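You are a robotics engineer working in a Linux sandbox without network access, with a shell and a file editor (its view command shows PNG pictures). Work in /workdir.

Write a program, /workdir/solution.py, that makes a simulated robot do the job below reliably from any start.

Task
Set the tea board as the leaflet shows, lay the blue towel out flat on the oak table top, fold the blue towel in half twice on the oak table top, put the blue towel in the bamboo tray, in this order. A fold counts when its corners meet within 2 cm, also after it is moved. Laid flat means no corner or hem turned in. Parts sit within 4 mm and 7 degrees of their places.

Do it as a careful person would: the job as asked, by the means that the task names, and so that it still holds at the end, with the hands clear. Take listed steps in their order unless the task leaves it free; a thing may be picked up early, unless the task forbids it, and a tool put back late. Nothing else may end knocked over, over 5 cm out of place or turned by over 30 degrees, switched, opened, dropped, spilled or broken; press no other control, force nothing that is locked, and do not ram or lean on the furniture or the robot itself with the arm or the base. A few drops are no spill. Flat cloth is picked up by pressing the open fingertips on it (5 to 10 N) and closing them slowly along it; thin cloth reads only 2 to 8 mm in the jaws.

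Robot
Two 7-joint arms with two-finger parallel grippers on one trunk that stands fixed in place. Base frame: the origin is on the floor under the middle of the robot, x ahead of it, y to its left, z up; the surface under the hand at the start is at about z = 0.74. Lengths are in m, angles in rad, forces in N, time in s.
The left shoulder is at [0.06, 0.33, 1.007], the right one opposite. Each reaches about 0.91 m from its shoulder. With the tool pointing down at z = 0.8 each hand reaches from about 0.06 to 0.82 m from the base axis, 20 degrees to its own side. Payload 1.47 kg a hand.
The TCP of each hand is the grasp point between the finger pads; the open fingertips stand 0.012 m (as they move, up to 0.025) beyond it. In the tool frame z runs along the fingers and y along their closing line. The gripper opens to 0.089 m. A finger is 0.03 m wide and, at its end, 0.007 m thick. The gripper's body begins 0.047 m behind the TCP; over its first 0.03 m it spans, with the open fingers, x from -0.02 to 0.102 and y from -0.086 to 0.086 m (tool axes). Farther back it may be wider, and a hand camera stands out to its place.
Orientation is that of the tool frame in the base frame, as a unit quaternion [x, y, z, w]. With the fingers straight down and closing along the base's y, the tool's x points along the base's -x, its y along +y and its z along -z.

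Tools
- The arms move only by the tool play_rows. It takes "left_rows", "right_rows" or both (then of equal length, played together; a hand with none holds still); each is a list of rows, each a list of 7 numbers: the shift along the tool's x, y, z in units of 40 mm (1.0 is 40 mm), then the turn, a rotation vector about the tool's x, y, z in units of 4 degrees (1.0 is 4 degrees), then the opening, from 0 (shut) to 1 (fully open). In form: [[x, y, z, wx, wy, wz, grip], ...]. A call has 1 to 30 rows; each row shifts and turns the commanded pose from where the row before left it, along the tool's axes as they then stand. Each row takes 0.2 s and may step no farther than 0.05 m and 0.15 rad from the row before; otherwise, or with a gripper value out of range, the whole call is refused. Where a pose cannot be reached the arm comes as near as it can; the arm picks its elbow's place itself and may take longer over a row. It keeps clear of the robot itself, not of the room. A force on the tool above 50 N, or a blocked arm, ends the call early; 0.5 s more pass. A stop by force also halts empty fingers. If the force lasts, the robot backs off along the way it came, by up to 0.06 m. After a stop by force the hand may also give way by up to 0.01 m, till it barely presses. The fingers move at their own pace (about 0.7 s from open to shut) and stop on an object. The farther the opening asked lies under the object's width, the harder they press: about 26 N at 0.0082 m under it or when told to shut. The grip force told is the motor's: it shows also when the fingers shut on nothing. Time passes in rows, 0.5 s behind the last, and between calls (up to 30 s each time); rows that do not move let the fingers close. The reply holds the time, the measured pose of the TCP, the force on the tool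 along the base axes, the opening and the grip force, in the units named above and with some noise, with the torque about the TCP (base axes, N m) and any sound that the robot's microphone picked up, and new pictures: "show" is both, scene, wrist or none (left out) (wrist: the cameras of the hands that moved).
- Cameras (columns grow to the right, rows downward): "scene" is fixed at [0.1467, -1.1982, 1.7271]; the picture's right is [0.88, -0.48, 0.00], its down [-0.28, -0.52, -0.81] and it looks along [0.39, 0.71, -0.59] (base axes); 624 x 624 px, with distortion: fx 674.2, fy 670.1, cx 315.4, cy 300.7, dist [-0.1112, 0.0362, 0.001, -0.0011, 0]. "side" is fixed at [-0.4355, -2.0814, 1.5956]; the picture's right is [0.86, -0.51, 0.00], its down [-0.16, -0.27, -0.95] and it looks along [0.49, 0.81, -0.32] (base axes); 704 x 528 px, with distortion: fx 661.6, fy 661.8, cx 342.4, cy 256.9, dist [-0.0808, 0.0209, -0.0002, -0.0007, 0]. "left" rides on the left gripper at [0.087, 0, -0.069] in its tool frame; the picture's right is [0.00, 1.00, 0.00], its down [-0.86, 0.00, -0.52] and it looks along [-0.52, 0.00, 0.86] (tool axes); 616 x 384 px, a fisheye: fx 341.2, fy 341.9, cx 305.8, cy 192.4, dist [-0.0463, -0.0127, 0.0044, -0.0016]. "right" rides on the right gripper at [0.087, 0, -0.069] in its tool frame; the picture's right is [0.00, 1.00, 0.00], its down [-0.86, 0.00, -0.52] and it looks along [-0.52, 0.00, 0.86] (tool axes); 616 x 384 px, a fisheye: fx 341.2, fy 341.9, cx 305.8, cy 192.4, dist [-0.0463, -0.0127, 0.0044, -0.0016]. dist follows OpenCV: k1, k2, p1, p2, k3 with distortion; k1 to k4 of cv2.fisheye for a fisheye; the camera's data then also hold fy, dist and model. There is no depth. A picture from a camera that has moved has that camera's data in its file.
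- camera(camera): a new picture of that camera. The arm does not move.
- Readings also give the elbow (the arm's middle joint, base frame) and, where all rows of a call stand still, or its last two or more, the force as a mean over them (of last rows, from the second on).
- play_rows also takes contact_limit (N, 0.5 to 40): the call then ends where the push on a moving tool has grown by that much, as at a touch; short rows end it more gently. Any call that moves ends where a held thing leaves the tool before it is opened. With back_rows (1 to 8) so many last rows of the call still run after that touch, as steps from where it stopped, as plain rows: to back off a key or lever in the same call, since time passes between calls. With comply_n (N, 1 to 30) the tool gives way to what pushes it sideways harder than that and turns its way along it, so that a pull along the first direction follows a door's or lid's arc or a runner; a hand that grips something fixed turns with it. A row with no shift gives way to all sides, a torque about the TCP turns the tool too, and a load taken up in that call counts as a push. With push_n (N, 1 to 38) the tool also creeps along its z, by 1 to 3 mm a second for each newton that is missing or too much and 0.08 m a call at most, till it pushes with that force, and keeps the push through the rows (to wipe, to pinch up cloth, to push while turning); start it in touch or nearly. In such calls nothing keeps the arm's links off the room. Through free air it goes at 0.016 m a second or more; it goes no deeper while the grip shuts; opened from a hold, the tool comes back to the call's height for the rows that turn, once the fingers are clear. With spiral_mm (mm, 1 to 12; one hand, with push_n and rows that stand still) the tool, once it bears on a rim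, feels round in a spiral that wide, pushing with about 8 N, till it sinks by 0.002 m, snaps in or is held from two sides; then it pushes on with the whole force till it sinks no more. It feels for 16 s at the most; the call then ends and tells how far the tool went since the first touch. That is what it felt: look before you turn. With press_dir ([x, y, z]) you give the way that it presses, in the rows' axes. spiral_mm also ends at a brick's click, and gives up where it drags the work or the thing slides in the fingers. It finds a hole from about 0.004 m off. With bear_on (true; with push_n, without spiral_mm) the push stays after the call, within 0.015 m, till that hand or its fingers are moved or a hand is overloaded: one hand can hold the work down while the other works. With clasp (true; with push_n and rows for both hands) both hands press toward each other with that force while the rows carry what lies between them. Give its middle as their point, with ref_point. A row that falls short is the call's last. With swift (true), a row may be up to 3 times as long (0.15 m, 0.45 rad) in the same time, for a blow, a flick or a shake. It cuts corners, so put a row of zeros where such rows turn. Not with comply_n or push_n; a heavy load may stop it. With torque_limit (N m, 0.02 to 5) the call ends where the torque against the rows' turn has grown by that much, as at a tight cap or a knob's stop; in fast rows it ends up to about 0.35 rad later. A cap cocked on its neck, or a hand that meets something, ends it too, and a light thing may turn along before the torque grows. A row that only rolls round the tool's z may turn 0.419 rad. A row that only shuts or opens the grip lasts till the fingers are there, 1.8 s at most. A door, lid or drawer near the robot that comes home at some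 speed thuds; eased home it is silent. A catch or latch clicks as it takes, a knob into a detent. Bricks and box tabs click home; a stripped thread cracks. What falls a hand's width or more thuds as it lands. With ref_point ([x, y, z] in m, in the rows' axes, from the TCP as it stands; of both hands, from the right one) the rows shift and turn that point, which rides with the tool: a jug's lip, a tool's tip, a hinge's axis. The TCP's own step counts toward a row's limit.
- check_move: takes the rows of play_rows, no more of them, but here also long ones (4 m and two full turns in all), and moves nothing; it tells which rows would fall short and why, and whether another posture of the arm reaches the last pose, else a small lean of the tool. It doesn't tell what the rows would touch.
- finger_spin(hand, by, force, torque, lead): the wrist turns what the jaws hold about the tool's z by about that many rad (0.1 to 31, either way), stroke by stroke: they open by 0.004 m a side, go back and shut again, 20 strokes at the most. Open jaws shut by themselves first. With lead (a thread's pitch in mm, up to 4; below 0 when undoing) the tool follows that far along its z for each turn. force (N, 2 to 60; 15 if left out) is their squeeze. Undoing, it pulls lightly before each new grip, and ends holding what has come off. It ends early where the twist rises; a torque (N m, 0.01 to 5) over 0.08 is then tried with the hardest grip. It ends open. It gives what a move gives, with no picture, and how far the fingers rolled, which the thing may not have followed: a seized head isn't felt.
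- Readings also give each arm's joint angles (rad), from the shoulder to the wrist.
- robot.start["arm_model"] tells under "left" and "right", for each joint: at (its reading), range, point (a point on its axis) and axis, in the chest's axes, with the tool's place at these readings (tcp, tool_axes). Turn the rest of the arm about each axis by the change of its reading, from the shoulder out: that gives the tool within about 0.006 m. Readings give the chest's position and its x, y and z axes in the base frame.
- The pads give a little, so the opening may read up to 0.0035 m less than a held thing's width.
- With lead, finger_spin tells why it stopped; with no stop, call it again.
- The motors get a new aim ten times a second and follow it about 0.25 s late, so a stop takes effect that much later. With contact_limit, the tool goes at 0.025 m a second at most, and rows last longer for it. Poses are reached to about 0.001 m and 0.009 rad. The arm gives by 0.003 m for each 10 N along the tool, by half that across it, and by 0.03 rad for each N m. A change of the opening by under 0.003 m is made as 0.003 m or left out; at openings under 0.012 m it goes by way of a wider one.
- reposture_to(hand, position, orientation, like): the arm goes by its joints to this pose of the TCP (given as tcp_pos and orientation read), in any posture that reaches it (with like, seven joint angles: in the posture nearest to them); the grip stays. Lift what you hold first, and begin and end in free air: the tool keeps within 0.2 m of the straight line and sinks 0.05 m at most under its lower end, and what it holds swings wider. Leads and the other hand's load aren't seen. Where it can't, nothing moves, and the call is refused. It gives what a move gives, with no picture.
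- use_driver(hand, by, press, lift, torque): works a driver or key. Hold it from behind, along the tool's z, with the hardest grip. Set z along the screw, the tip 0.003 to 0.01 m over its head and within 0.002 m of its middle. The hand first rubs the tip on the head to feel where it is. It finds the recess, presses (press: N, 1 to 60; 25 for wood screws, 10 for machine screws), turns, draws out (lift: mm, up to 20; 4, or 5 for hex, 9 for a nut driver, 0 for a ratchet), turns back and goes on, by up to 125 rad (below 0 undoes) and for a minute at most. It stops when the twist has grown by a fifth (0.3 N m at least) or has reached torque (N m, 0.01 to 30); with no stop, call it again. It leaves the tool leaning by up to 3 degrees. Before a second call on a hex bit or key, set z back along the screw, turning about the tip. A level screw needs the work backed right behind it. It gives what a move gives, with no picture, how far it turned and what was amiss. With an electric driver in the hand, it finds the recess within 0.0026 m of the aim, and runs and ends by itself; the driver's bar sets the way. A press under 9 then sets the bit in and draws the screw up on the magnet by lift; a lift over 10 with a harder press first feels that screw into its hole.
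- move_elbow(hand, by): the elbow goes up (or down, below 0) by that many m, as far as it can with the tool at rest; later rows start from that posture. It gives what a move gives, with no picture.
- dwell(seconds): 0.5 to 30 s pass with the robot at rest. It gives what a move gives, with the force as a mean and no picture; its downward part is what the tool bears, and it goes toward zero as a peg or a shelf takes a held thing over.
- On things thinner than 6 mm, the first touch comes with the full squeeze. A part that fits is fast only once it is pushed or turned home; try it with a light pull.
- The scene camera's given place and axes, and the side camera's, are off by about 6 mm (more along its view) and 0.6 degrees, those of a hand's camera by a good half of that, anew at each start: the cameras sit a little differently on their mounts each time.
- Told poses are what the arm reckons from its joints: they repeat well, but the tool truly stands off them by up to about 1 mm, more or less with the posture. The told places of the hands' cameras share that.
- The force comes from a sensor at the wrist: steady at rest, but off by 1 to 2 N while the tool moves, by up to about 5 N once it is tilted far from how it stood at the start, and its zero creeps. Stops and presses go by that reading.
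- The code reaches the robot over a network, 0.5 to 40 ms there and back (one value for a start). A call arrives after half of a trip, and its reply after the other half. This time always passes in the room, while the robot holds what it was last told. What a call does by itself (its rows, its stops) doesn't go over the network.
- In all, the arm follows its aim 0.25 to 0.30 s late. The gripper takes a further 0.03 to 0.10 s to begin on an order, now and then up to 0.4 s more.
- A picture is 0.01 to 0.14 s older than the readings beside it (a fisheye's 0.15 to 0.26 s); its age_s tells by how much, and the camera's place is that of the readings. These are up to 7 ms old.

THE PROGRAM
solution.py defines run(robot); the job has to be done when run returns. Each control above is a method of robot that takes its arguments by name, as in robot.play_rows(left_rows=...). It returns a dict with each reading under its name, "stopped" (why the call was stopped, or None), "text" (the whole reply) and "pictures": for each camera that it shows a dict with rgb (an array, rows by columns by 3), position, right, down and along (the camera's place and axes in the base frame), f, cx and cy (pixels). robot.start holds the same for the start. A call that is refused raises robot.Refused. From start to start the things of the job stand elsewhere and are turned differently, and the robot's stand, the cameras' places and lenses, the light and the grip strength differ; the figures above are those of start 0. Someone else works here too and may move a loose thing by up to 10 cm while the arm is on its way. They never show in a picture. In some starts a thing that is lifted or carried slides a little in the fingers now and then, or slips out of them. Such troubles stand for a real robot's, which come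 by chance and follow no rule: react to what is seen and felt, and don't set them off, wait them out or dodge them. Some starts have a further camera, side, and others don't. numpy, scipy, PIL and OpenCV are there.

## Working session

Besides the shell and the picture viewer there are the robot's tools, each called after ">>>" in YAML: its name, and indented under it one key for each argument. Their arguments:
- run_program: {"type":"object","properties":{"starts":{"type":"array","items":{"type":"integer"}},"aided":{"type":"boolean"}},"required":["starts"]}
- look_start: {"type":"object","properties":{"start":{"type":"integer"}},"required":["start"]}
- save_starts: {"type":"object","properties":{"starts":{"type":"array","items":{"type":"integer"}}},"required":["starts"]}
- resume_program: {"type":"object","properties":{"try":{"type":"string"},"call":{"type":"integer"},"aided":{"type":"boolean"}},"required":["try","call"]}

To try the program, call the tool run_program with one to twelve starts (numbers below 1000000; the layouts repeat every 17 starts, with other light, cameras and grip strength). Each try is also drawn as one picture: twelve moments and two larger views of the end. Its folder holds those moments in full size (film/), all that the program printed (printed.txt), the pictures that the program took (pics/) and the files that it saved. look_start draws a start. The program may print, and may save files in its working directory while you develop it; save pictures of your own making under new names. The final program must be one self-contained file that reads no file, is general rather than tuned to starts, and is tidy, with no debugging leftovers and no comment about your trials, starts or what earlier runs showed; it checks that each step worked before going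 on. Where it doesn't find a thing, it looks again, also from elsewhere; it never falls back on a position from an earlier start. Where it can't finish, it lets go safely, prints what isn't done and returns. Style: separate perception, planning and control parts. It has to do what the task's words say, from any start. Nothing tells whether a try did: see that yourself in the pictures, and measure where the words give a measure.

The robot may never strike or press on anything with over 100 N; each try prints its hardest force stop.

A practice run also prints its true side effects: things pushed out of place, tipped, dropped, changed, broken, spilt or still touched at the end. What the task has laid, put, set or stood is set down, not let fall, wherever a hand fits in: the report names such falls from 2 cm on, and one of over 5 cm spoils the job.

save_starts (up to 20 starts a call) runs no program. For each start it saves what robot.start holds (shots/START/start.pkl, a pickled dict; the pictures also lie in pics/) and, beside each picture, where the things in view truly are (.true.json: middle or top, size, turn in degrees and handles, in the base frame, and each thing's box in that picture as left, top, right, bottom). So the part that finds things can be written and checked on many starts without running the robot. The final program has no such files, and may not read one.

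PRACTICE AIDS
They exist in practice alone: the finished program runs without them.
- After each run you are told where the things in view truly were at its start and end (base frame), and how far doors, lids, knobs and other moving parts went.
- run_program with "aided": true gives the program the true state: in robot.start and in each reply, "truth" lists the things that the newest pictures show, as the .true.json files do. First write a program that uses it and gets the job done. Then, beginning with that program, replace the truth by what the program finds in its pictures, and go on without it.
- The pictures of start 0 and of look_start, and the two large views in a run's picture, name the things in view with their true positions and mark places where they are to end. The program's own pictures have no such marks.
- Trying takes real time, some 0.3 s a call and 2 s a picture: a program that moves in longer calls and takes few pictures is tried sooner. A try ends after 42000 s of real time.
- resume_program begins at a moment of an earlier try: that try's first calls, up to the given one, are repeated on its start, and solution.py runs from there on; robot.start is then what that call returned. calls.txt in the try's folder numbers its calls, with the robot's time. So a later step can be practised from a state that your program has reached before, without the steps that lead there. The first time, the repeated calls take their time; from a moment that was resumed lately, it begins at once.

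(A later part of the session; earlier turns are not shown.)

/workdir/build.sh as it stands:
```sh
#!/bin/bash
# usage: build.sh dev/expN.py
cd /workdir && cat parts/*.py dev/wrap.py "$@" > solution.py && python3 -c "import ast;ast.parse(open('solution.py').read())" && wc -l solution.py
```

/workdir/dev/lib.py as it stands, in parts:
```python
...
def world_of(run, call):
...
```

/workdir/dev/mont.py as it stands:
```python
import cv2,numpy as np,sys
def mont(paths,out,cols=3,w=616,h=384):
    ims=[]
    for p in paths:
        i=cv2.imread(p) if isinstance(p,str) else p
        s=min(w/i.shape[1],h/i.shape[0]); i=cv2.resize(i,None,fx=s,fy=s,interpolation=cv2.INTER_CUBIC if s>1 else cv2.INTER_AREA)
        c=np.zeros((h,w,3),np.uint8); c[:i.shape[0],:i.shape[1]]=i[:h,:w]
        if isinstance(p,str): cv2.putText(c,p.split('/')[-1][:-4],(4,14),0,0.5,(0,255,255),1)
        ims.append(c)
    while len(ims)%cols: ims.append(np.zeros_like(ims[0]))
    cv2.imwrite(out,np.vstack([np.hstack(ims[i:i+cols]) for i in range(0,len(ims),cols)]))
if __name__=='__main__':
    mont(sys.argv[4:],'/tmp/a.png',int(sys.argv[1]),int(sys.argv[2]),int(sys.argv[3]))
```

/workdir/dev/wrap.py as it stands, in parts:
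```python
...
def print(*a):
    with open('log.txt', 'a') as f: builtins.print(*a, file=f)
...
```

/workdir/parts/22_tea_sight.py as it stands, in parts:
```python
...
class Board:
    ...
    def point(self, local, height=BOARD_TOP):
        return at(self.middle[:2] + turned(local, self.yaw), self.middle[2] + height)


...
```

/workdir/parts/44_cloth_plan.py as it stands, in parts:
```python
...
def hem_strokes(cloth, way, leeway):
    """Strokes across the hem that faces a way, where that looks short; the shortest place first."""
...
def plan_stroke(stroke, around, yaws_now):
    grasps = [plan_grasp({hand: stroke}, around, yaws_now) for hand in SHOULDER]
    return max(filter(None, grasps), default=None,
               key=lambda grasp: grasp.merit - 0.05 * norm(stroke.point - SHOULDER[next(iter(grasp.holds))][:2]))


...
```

```bash
cd /workdir; cat parts/26_cloth_sight.py dev/wrap.py
```

```text
# ---------------------------------------------------------------- perception: the towel

SIDE = 0.295
CHECK = SIDE / 6            # from one stripe to the next


@dataclass
class Corner:
    """Where two straight stretches of the outline meet; sides are their ways from there."""
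    index: int
    point: np.ndarray
    sides: np.ndarray
    missing: float          # how far the cloth stays short of the point
    chance: float           # that it is one of the towel's own four


@dataclass
class Frame:
    """The four straight edges of a spread or folded towel. Corners go counterclockwise; gaps tell
    how far the cloth stays short of each, and ragged how far the outline strays from the edges."""
    corners: np.ndarray
    gaps: np.ndarray
    ragged: float

    @property
    def sides(self):
        return np.linalg.norm(np.roll(self.corners, -1, 0) - self.corners, axis=1)

    def facing(self, way):
        """The edge that faces a way best; an edge has the number of its first corner."""
        edges = np.roll(self.corners, -1, 0) - self.corners
        return int(np.argmax(edges @ left_of(heading(way)) / self.sides))

    def between(self, edge, share):
        """The ends of a line from an edge to the opposite one, at a share of that edge's length."""
        a, b, c, d = np.roll(self.corners, -edge, 0)
        return a + share * (b - a), d + share * (c - d)


class Cloth:
    """The towel as one picture shows it, mapped onto the plane of the table."""

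    STEP = 0.0015
    PACE = 0.002            # between the points of the outline

    def __init__(self, view, z, near):
        self.low = np.asarray(near[:2]) - 0.36
        self.grid = plane_grid(self.low, self.low + 0.72, self.STEP)
        self.tones, self.seen = view.sample(at(self.grid, z + 0.002))
        blue = ndimage.binary_opening(self.seen & (self.tones[..., 2] < -0.6), np.ones((2, 2)))
        pale = self.seen & (self.tones[..., 2] < -0.25) & (ndimage.distance_transform_edt(~blue) * self.STEP < 0.012)
        self.mask = ndimage.binary_fill_holes(biggest_patch(ndimage.binary_opening(pale, np.ones((3, 3)))))
        self.area = self.mask.sum() * self.STEP ** 2
        self.found = self.area > 0.003
        self.whole = self.found and bool(self.seen[ndimage.binary_dilation(self.mask, np.ones((5, 5)))].all())
        self.middle = self.grid[self.mask].mean(0) if self.found else np.asarray(near[:2])
        if self.found:
            self.red = self.tones[..., 0] + self.tones[..., 1]
            inside = ndimage.distance_transform_edt(self.mask) * self.STEP > 0.0095
            self.slopes = [ndimage.gaussian_filter(self.red, 1.0, order=order) * inside for order in ((1, 0), (0, 1))]
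            self.outline = self._outline()
            self.along = self._chords(-7, 7)
            self.inward = turned(self.along, math.pi / 2)
            self.hem, self.level = self._look_inward()
            self.corners = self._corners()
            self.frame = self._frame()

    def at(self, image, points):
        cells = (np.asarray(points) - self.low) / self.STEP
        return ndimage.map_coordinates(image, np.moveaxis(cells, -1, 0), order=1, mode="nearest")

    def stretch(self, first, last):
        """The indices of the outline from first to last, counterclockwise."""
        return np.arange(first, first + (last - first) % len(self.outline) + 1) % len(self.outline)

    def bends(self, reach):
        """How far the outline turns to the left at each point, judged over reach points to either side."""
        before, after = self._chords(-reach, 0), self._chords(0, reach)
        return wrap(np.arctan2(after[:, 1], after[:, 0]) - np.arctan2(before[:, 1], before[:, 0]))

    def _chords(self, first, last):
        chords = np.roll(self.outline, -last, 0) - np.roll(self.outline, -first, 0)
        return chords / np.maximum(np.linalg.norm(chords, axis=1, keepdims=True), 1e-9)

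    def _outline(self):
        """Evenly spaced points round the cloth, counterclockwise."""
        line = max(cv2.findContours(self.mask.astype(np.uint8), cv2.RETR_EXTERNAL, cv2.CHAIN_APPROX_NONE)[0], key=len)
        line = ndimage.gaussian_filter1d(self.low + line[:, 0, ::-1] * self.STEP, 1.0, axis=0, mode="wrap")
        line = np.vstack([line, line[:1]])
        run = np.append(0, np.cumsum(np.linalg.norm(np.diff(line, axis=0), axis=1)))
        marks = np.arange(0, run[-1], self.PACE)
        return np.stack([np.interp(marks, run, line[:, k]) for k in (0, 1)], -1)

    def _look_inward(self):
        """How much each point of the outline looks like a hem, and how level the cloth lies there.

        The stripes meet a hem squarely and keep a check's width from it; at a fold they don't.
        Level cloth is of a deeper blue than sloping cloth.
        """
        points = self.outline[:, None] + np.linspace(0.011, 0.034, 9)[:, None] * self.inward[:, None]
        across = sum(self.at(slope, points) * self.inward[:, k:k + 1] for k, slope in enumerate(self.slopes))
        crossings = ndimage.uniform_filter1d((across ** 2).mean(1), 21, mode="wrap")
        depth = ndimage.minimum_filter(ndimage.uniform_filter(self.tones[..., 1] + self.tones[..., 2], 3), 5)
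        deepest = np.percentile(depth[self.mask], 10)
        level = np.clip(1 - (self.at(depth, points) - deepest) / 0.35, 0, 1).mean(1)
        return 1 / (1 + (crossings / 0.002) ** 2), ndimage.uniform_filter1d(level, 15, mode="wrap")

    def _corners(self):
        bends, count, corners = self.bends(16), len(self.outline), []
        for i in np.flatnonzero((bends == ndimage.maximum_filter1d(bends, 25, mode="wrap")) & (bends > 0.95)):
            arms = [self.outline[(i + sign * np.arange(6, 23)) % count] for sign in (1, -1)]
            sides = np.array([unit(arm[-5:].mean(0) - arm[:5].mean(0)) for arm in arms])
            angle = math.atan2(sides[1] @ left_of(sides[0]), sides[0] @ sides[1])
            if 0.4 < angle < 2.2:
                first, second = arms[0].mean(0), arms[1].mean(0)
                point = first + sides[0] * np.linalg.solve(sides.T, second - first)[0]
                missing = np.linalg.norm(self.outline - point, axis=1).min()
                corners.append(Corner(int(i), point, sides, missing, self._chance(point, sides, angle, missing)))
        return corners

    def _chance(self, point, sides, angle, missing):
        """The towel's own corners are square and sharp, stick far out, and are plain blue up to
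        the first stripe."""
        patch = point + plane_grid((0, 0), (0.057, 0.057), 0.002) @ sides
        red = self.at(self.red, patch)
        stripe = max(line[21:28].max() - line[6:17].max() for line in (red[:, 5:17].mean(1), red[5:17].mean(0)))
        pattern = np.hypot(*(self.at(slope, patch[5:16, 5:16]) for slope in self.slopes)).mean()
        out = norm(point - self.middle) / np.linalg.norm(self.outline - self.middle, axis=1).max()
        odds = (2.3 * stripe - 1.3 * math.log(pattern + 0.005) - 190 * missing - 2.1 * abs(angle - math.pi / 2)
                + 3.9 * out - 6.8)
        return 1 / (1 + math.exp(-odds))

    def _frame(self):
        """None, unless the cloth is roughly a rectangle."""
        box = cv2.boxPoints(cv2.minAreaRect((self.outline * 1000).astype(np.float32))).astype(float) / 1000
        box = box if (box[2] - box[1]) @ left_of(box[1] - box[0]) > 0 else box[::-1]
        if self.area < 0.8 * norm(box[1] - box[0]) * norm(box[2] - box[1]):
            return None
        normals, offsets = [], []
        for a, b in zip(box, np.roll(box, -1, 0)):
            inward = left_of(unit(b - a))
            on_edge = (abs((self.outline - (a + b) / 2) @ unit(b - a)) < 0.38 * norm(b - a)) & (self.inward @ inward > 0.6)
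            if on_edge.sum() < 10:
                return None
            line = cv2.fitLine(self.outline[on_edge].astype(np.float32), cv2.DIST_L1, 0, 1e-4, 1e-3).ravel().astype(float)
            normals.append(left_of(line[:2]) * np.sign(left_of(line[:2]) @ inward))
            offsets.append(normals[-1] @ line[2:])
        corners = np.array([np.linalg.solve([normals[i - 1], normals[i]], [offsets[i - 1], offsets[i]]) for i in range(4)])
        gaps = np.linalg.norm(self.outline[:, None] - corners, axis=-1).min(0)
        return Frame(corners, gaps, float(abs((self.outline @ np.transpose(normals) - offsets).min(1)).max()))

    def halfway(self, first, last):
        """The middle of the cloth itself between points on opposite hems. It lies at the edge
        of the middle stripe, on the side of the hem that has a stripe of its own."""
        way, middle = unit(last - first), (first + last) / 2
        band = np.linspace(-0.018, 0.018, 19)[:, None] * left_of(way)
        shifts = np.arange(-0.02, 0.0201, 0.0005)
        teeth = shifts[:, None] + CHECK * np.arange(-1, 2)
        stripes = np.median(self.at(self.red, middle + teeth[..., None, None] * way + band), -1).sum(1)
        stripe = shifts[np.argmax(ndimage.gaussian_filter1d(stripes, 5.0, mode="nearest"))]
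        blueness = self.tones[..., 0] - self.tones[..., 2]
        rim = np.arange(0.0, 0.0101, 0.001)[:, None, None] * way
        pale = [np.median(self.at(blueness, end + inward * rim + band), -1).max() for end, inward in ((first, 1), (last, -1))]
        return middle + (stripe + 0.003 * np.sign(pale[1] - pale[0])) * way

    def is_open(self):
        """Whether it lies in one layer, but for creases and curled corners."""
        return bool(self.whole and self.frame and self.area > 0.925 * SIDE ** 2 and self.frame.sides.min() > SIDE - 0.026
                    and self.frame.ragged < 0.017)

    def is_flat(self, leeway=0.0075):
        return (self.is_open() and self.area > 0.97 * SIDE ** 2 and self.frame.sides.min() > SIDE - 1.5 * leeway
                and max(self.frame.ragged, self.frame.gaps.max()) < leeway)

    def misfit(self, length, width):
        """How far it is from a rectangle of that size. A layer that is out of line adds to the size."""
        if not (self.whole and self.frame):
            return math.inf
        sides = self.frame.sides
        return max(self.frame.ragged / 2, min(abs(sides - np.roll([length, width] * 2, shift)).max() for shift in (0, 1)))

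    def moved(self, view, place, radius, z):
        """How far the outline round a place lies from where a closer view shows it."""
        near = np.linalg.norm(self.outline - place, axis=1) < radius
        offsets = np.arange(-0.02, 0.0201, 0.001)
        tones, seen = view.sample(at(self.outline[near, None] + offsets[:, None] * self.inward[near, None], z + 0.002))
        wrong = np.sum(((tones[..., 2] < -0.25) != (offsets > 0)) & seen, 1)[seen.mean(1) > 0.7] * 0.001
        return float(np.percentile(wrong, 65)) if len(wrong) else 0.0

import os, time, json, pickle, glob as _glob, traceback, builtins
T0 = time.time()
START = int(os.getcwd().split('start')[-1].split('_')[0]) if 'start' in os.getcwd() else -1
np.set_printoptions(suppress=True, precision=4, linewidth=200)
def print(*a):
    with open('log.txt', 'a') as f: builtins.print(*a, file=f)
class Spy:
    def __init__(s, robot):
        s.r = robot; s.start = robot.start; s.Refused = robot.Refused; s.n = 0; s.last = robot.start; s.truth = robot.start.get('truth'); s.station = None; s.cloth = False
    def __getattr__(s, name):
        def call(**kw):
            s.n += 1
            try: r = getattr(s.r, name)(**kw)
            except s.Refused as e:
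                print('REFUSED', s.n, name, e); raise
            if r.get('truth'): s.truth = r['truth']
            who = [f.name for f in traceback.extract_stack()[:-1] if f.name not in ('call', 'play', 'move', 'go', '<module>', 'run', '<listcomp>')][-3:]
            if name == 'camera' and kw['camera'] in ('scene', 'side'):
                pass
            elif name == 'camera':
                f = sorted(_glob.glob('pics/*.png'))[-1]
                h = kw['camera']
                json.dump({'opening': s.last.get(h + '_opening'), 'tcp': s.last.get(h + '_tcp_pos'), 'quat': s.last.get(h + '_orientation'), 'truth': r.get('truth'), 'who': who, 'call': s.n,
                           'mount': list(s.station.mounts[h]) if s.station and h in s.station.mounts else None, 'z': s.station.z if s.station else 0.74}, open(f[:-4] + '.meta', 'w'))
                with open('trace.txt', 'a') as o: o.write('%d camera %s %s\n' % (s.n, f, '/'.join(who)))
            elif 'time' in r:
                s.last = r
                line = '%d t=%.1f real=%.0f %s %s' % (s.n, r['time'], time.time() - T0, '/'.join(who), (r['stopped'] or '')[:110])
                for h in ('left', 'right'):
                    if h + '_rows' in kw or kw.get('hand') == h:
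                        line += ' | %s %s F%s op%.4f M%s ff%.0f q %s' % (h[0], r[h + '_tcp_pos'], r[h + '_force'], r[h + '_opening'], r[h + '_moment'], r[h + '_finger_force'], ' '.join('%.1f' % q for q in r[h + '_joint angles']))
                extra = [l for l in r['text'].split('\n') if not l.startswith(('left_', 'right_', 'chest', 'time', 'left joints', 'right joints', 'stopped'))]
                if extra and name != 'move_elbow': line += ' !! ' + ' '.join(extra)[:200]
                t = s.towel()
                if t and s.cloth: line += '\n        towel %s open %.2f top %.3f' % (t['own_corners'], t['lies_open'], t['top_z'])
                with open('trace.txt', 'a') as o: o.write(line + '\n')
            return r
        return call
    def towel(s):
        for t in s.truth or []:
            if 'towel' in t['name']: return t
def tea_errors(truth):
    get = lambda n: [t for t in truth if t['name'] == n]
    if not get('tea board'): return 'no board'
    b = get('tea board')[0]; B = Board(at(b['centre'][:2], 0.74), math.radians(b['yaw'])); out = []
    for n in ('clay teapot', 'tea infuser', 'teapot lid'):
        for t in get(n): out.append('%s %.1f z%.3f t%s' % (n[-3:], 1000 * norm(np.array(t['centre'][:2]) - B.point(POT_SEAT)[:2]), t['foot_top_z'][0], t['tilt']) + (' yaw%d' % np.degrees(wrap(math.radians(t['yaw'] - b['yaw']))) if 'clay' in n else ''))
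    for t in get('tea cup'): out.append('cup %.1f z%.3f t%s' % (1000 * min(norm(np.array(t['centre'][:2]) - B.point(s)[:2]) for s in CUP_SEATS), t['foot_top_z'][0], t['tilt']))
    return ' | '.join(out)
def save_state(towel, spy):
    st, tea = towel.station, towel.tea
    os.makedirs('state', exist_ok=True)
    pickle.dump({'mounts': st.mounts, 'top': st.table.top, 'seen': st.table.seen, 'oak': st.table.oak, 'other': st.table.other, 'spine': towel.spine, 'yaw': dict(st.arms.yaw), 'grip': dict(st.arms.grip), 'board': (tea.board.middle, tea.board.yaw),
                 'placed': [(t.kind.name, t.foot, t.spout) for t in tea.placed], 'tray': towel.tray and (towel.tray.middle, towel.tray.yaw), 'place': towel.place,
                 'last': {k: v for k, v in spy.last.items() if k not in ('pictures', 'truth')}}, open('state/%d.pkl' % spy.n, 'wb'))
def load_state(path, spy):
    d = pickle.load(open(path, 'rb')); spy.start = spy.last = {**d['last'], **{k: v for k, v in spy.start.items() if k != 'stopped'}}
    st = Station(spy); spy.station = st; tea = TeaSet(st)
    st.mounts = d['mounts']; st.table.top, st.table.seen = d['top'], d['seen']; st.arms.yaw, st.arms.grip = d['yaw'], d['grip']
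    tea.board = Board(*d['board']); tea.placed = [Thing({k.name: k for k in (POT, INFUSER, LID, CUP)}[n], f, 1.0, s) for n, f, s in d['placed']]
    towel = Towel(st, tea); towel.tray = d['tray'] and Tray(*d['tray']); towel.place = d['place']
    st.table.oak, st.table.other = d.get('oak', d['top'] * 1.0), d.get('other', (d['seen'] & ~d['top']) * 1.0); towel.spine = d.get('spine', 0.0)
    return st, tea, towel
def towel_text(spy):
    t = spy.towel()
    if not t: return 'no truth'
    C = np.array(t['own_corners']); d = lambda i, j: 1000 * norm(C[i] - C[j])
    return 'open %.2f top %.3f  d01 %.0f d12 %.0f d23 %.0f d30 %.0f d02 %.0f d13 %.0f %s' % (t['lies_open'], t['top_z'], d(0, 1), d(1, 2), d(2, 3), d(3, 0), d(0, 2), d(1, 3), C.round(3).tolist())
def snap(st, hand, tag):
    st.view(hand); print('   SNAP', tag, sorted(_glob.glob('pics/*.png'))[-1], st.arms.opening(hand), towel_text(st.robot))
def watch(towel, spy):
    look, take, H = towel.look, towel.take, towel.hands
    def looked(*a):
        look(*a); c = towel.cloth; save_state(towel, spy); F = c.frame
        print('LOOK call %d t %.0f real %.0f area %.2f whole %d open %d flat %d %s |' % (spy.n, spy.last['time'], time.time() - T0, c.area / SIDE ** 2, c.whole, c.is_open(), c.is_flat(),
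              'sides %s gaps %s rag %.0f' % (np.round(F.sides * 1000).astype(int), np.round(F.gaps * 1000).astype(int), F.ragged * 1000) if F else ''), towel_text(spy))
    def taken(grasp):
        text = {h: (k.point.round(3).tolist(), round(math.degrees(k.way)), round(float(grasp.yaws[h]), 2)) for h, k in grasp.holds.items()}
        ok = take(grasp)
        print('  TAKE', ok, 'turn %.2f merit %.3f' % (grasp.turn, grasp.merit), text)
        return ok
    def logged(obj, name, text):
        f = getattr(obj, name)
        def g(*a, **kw):
            r = f(*a, **kw); print('   ', name, r, text(*a)); return r
        setattr(obj, name, g)
    towel.look, towel.take = looked, taken
    ops = lambda *a: '%s call %d' % ({h: towel.arms.opening(h) for h in H.hands}, spy.n)
    logged(H, 'smooth', lambda g: '%s %s' % ({h: (k.point.round(3).tolist(), round(math.degrees(k.way))) for h, k in g.holds.items()}, towel_text(spy)))
    logged(H, 'hang', lambda lay, *a: 'lay %s way %d merit %.3f slide %.3f %s' % (lay.middle.round(3), math.degrees(lay.way), lay.merit, lay.slide, towel_text(spy)))
    logged(H, 'lay_down', lambda *a: towel_text(spy))
    logged(H, 'draw', lambda *a: towel_text(spy))
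    logged(H, 'smooth_hem', lambda g: '%s %s' % ({h: (k.point.round(3).tolist(), round(math.degrees(k.way))) for h, k in g.holds.items()}, towel_text(spy)))
    for name in ('pinch', 'scoop', 'shift_grip'): logged(H, name, ops)
    logged(towel, 'still_there', lambda *a: '')
def worst(spy, pairs=False):
    t = spy.towel()
    if not t: return -1
    C = np.array(t['own_corners']); D = 1000 * np.linalg.norm(C[:, None] - C, axis=-1)
    return round(min(max(D[0, 1], D[2, 3]), max(D[1, 2], D[0, 3])) if pairs else D.max(), 1)
def close_up(towel, point, tag, distance=0.14, tilt=-0.35, out=None):
    """dev: the right (or left) camera looks at a point from the side that out names"""
    st = towel.station; best = None
    for hand in SHOULDER:
        for turn in (0, 0.4, -0.4, 0.8, -0.8):
            for k in (-1, 0, 1):
                yaw = wrap(out + math.pi + turn) + 2 * math.pi * k
                pose = looking_at(at(point, towel.z + 0.005), distance, yaw, tilt)
                if allowed_yaw(hand, pose.p, yaw) == yaw and 0.3 < arm_stretch(hand, pose) < 0.62 and hand_room(pose, MAX_OPENING, towel.around.clutter) > 0.008:
                    cost = abs(turn) + 0.3 * (hand == 'left') + 0.02 * abs(yaw - st.arms.pose(hand).yaw)
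                    if best is None or cost < best[0]: best = (cost, hand, pose)
    if best is None: return print('   no close-up', tag)
    _, hand, pose = best
    st.travel({hand: pose, OTHER[hand]: st.home(OTHER[hand], 0.22)}, {hand: MAX_OPENING}, rest=2, ceiling=0.15); snap(st, hand, tag)
```

```bash
cd /workdir; ./build.sh dev/exp23.py; cat dev/lib.py | head -70; cat > /tmp/t1.py <<'E'
import sys; sys.path.insert(0,'/workdir/dev')
from lib import *
import inspect
print(inspect.getsource(world_of))
E
python3 /tmp/t1.py | head -40
```

```text
2482 solution.py
import glob, json, pickle, sys
for f in sorted(glob.glob('/workdir/parts/*.py')): exec(compile(open(f).read(), f, 'exec'))
def pic_of(path):
    d = json.load(open(path + '.json')); d['rgb'] = cv2.imread(path + '.png')[..., ::-1].copy(); return d
def truth_of(s):
    out = {}
    for f in glob.glob(f'/workdir/shots/{s}/pics/*.true.json'):
        for t in json.load(open(f))['things']:
            l = out.setdefault(t['name'], [])
            if not any(o.get('centre') == t.get('centre') for o in l): l.append(t)
    return out
sys.path.insert(0, '/workdir/dev')
from mont import mont
NAMES = {'clay teapot': POT, 'tea infuser': INFUSER, 'teapot lid': LID, 'tea cup': CUP}
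def load(path, mount=None):
    if path.endswith('.png'): path = path[:-4]
    m = json.load(open(path + '.meta'))
    pic = pic_of(path)
    if m.get('tcp'): pose = Pose.from_axes(m['tcp'], Rotation.from_quat(m['quat']).as_matrix(), 0)
    else:
        R = Rotation.from_matrix(np.array([pic[k] for k in ('right', 'down', 'along')]).T @ CAMERA_AXES).as_matrix()
        pose = Pose.from_axes(np.array(pic['position']) - R @ CAMERA_IN_TOOL, R, 0)
    v = View(pic, pose, m['opening'], np.array(m['mount'] if mount is None else mount)); v.meta = m; v.path = path
    return v
def metas(run):
    for f in sorted(glob.glob(f'/workdir/runs/{run}/pics/*.meta')):
        yield f[:-5], json.load(open(f))
def crop(v, point, radius, marks=(), size=300, text=''):
    px = v.project(point); r = radius / norm(v.place - point) * 345; k = size / 2 / r
    x0, y0 = px[0] - r, px[1] - r
    im = cv2.warpAffine(v.rgb[..., ::-1].astype(np.uint8), np.array([[k, 0, -x0 * k], [0, k, -y0 * k]]), (size, size), flags=cv2.INTER_CUBIC)
    for pts, c in marks:
        for p in v.project(np.atleast_2d(pts)): cv2.circle(im, (int((p[0] - x0) * k + .5), int((p[1] - y0) * k + .5)), 1, c, -1)
    cv2.putText(im, text, (3, 13), 0, 0.42, (0, 255, 255), 1)
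    return im
def true_things(m, name):
    return [t for t in m['truth'] if t['name'] == name]
def true_foot(t): return np.array(t['centre'][:2] + [t['foot_top_z'][0]])
def world_of(run, call):
    d = pickle.load(open(f'/workdir/runs/{run}/state/{call}.pkl', 'rb'))
    tm = TableMap(); tm.top, tm.seen, tm.oak, tm.other = d['top'], d['seen'], d['oak'], d['other']
    board = Board(*d['board']); K = {k.name: k for k in (POT, INFUSER, LID, CUP)}
    things = [Thing(K[n], f, 1.0, s) for n, f, s in d['placed']]; tray = Tray(*d['tray'])
    clutter = np.vstack([body_points(t) for t in things] + [board_points(board), tm.backdrop(.74)])
    f = [f for f, m in metas(run) if m['call'] == call][0]
    return Surroundings(tm, board, tray, clutter, .74, []), tray, board, Cloth(load(f), .74, d['place']), d
def world_of(run, call):
    d = pickle.load(open(f'/workdir/runs/{run}/state/{call}.pkl', 'rb'))
    tm = TableMap(); tm.top, tm.seen, tm.oak, tm.other = d['top'], d['seen'], d['oak'], d['other']
    board = Board(*d['board']); K = {k.name: k for k in (POT, INFUSER, LID, CUP)}
    things = [Thing(K[n], f, 1.0, s) for n, f, s in d['placed']]; tray = Tray(*d['tray'])
    clutter = np.vstack([body_points(t) for t in things] + [board_points(board), tm.backdrop(.74)])
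    f = [f for f, m in metas(run) if m['call'] == call][0]
    return Surroundings(tm, board, tray, clutter, .74, []), tray, board, Cloth(load(f), .74, d['place']), d
```

```bash
cd /workdir; cat > /tmp/t1.py <<'E'
import sys; sys.path.insert(0,'/workdir/dev')
from lib import *
import re
n=0
for run in sorted(glob.glob('/workdir/runs/032_*')):
    run=run.split('/')[-1]
    for l in open(f'/workdir/runs/{run}/log.txt'):
        m=re.match(r'LOOK call (\d+).*open 1 flat 0',l)
        if m and n<10:
            call=int(m.group(1))
            try:
                around,tray,board,cloth,d=world_of(run,call)
            except Exception as e:
                print(run,call,e); continue
            n+=1
            out=[]
            for way in (0,math.pi):
                S=hem_strokes(cloth,way,0.0075)
                g=S and plan_stroke(S[0],around,d['yaw'])
                out.append((len(S), S and S[0].point.round(3).tolist(), S and round(math.degrees(S[0].way)), g and list(g.holds)))
            print(run,call,out)
            break
E
timeout 300 python3 /tmp/t1.py; for s in 3 8; do STAGE=3 timeout 100 python3 dev/mock.py $s x | tail -3 | cut -c1-200; done
```

```text
032_start1327 154 [(8, [0.703, 0.012], 179, None), (8, [0.422, 0.017], -1, ['left'])]
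032_start1346 168 [(4, [0.587, 0.098], 177, ['left']), (1, [0.306, 0.114], -3, ['left'])]
032_start1365 156 [(0, [], [], []), (0, [], [], [])]
032_start1404 266 [(8, [0.655, 0.081], -177, ['left']), (8, [0.382, 0.155], 3, ['left'])]
032_start1422 185 [(0, [], [], []), (0, [], [], [])]
032_start1442 137 [(2, [0.538, -0.034], -180, ['right']), (1, [0.255, 0.075], 2, ['left'])]
032_start1460 156 [(1, [0.711, 0.146], 180, ['left']), (0, [], [], [])]
032_start1475 154 [(8, [0.726, 0.049], 178, None), (8, [0.45, 0.058], -2, ['left'])]
032_start1481 186 [(4, [0.611, 0.117], -178, ['left']), (6, [0.342, -0.099], 3, ['right'])]
032_start1504 306 [(4, [0.663, -0.038], 178, ['right']), (7, [0.391, 0.087], -2, ['left'])]
FOLD2 True 0.0 call 49 misfit 2.4
STOWED True 0.0 call 59 misfit 4.3

FOLD2 True 0.0 call 51 misfit 3.2
STOWED True 0.0 call 61 misfit 5.4
```

```bash
cd /workdir; ./build.sh dev/exp23.py; mkdir -p old/parts_033 && cp parts/* old/parts_033/
```

```text
2482 solution.py
```

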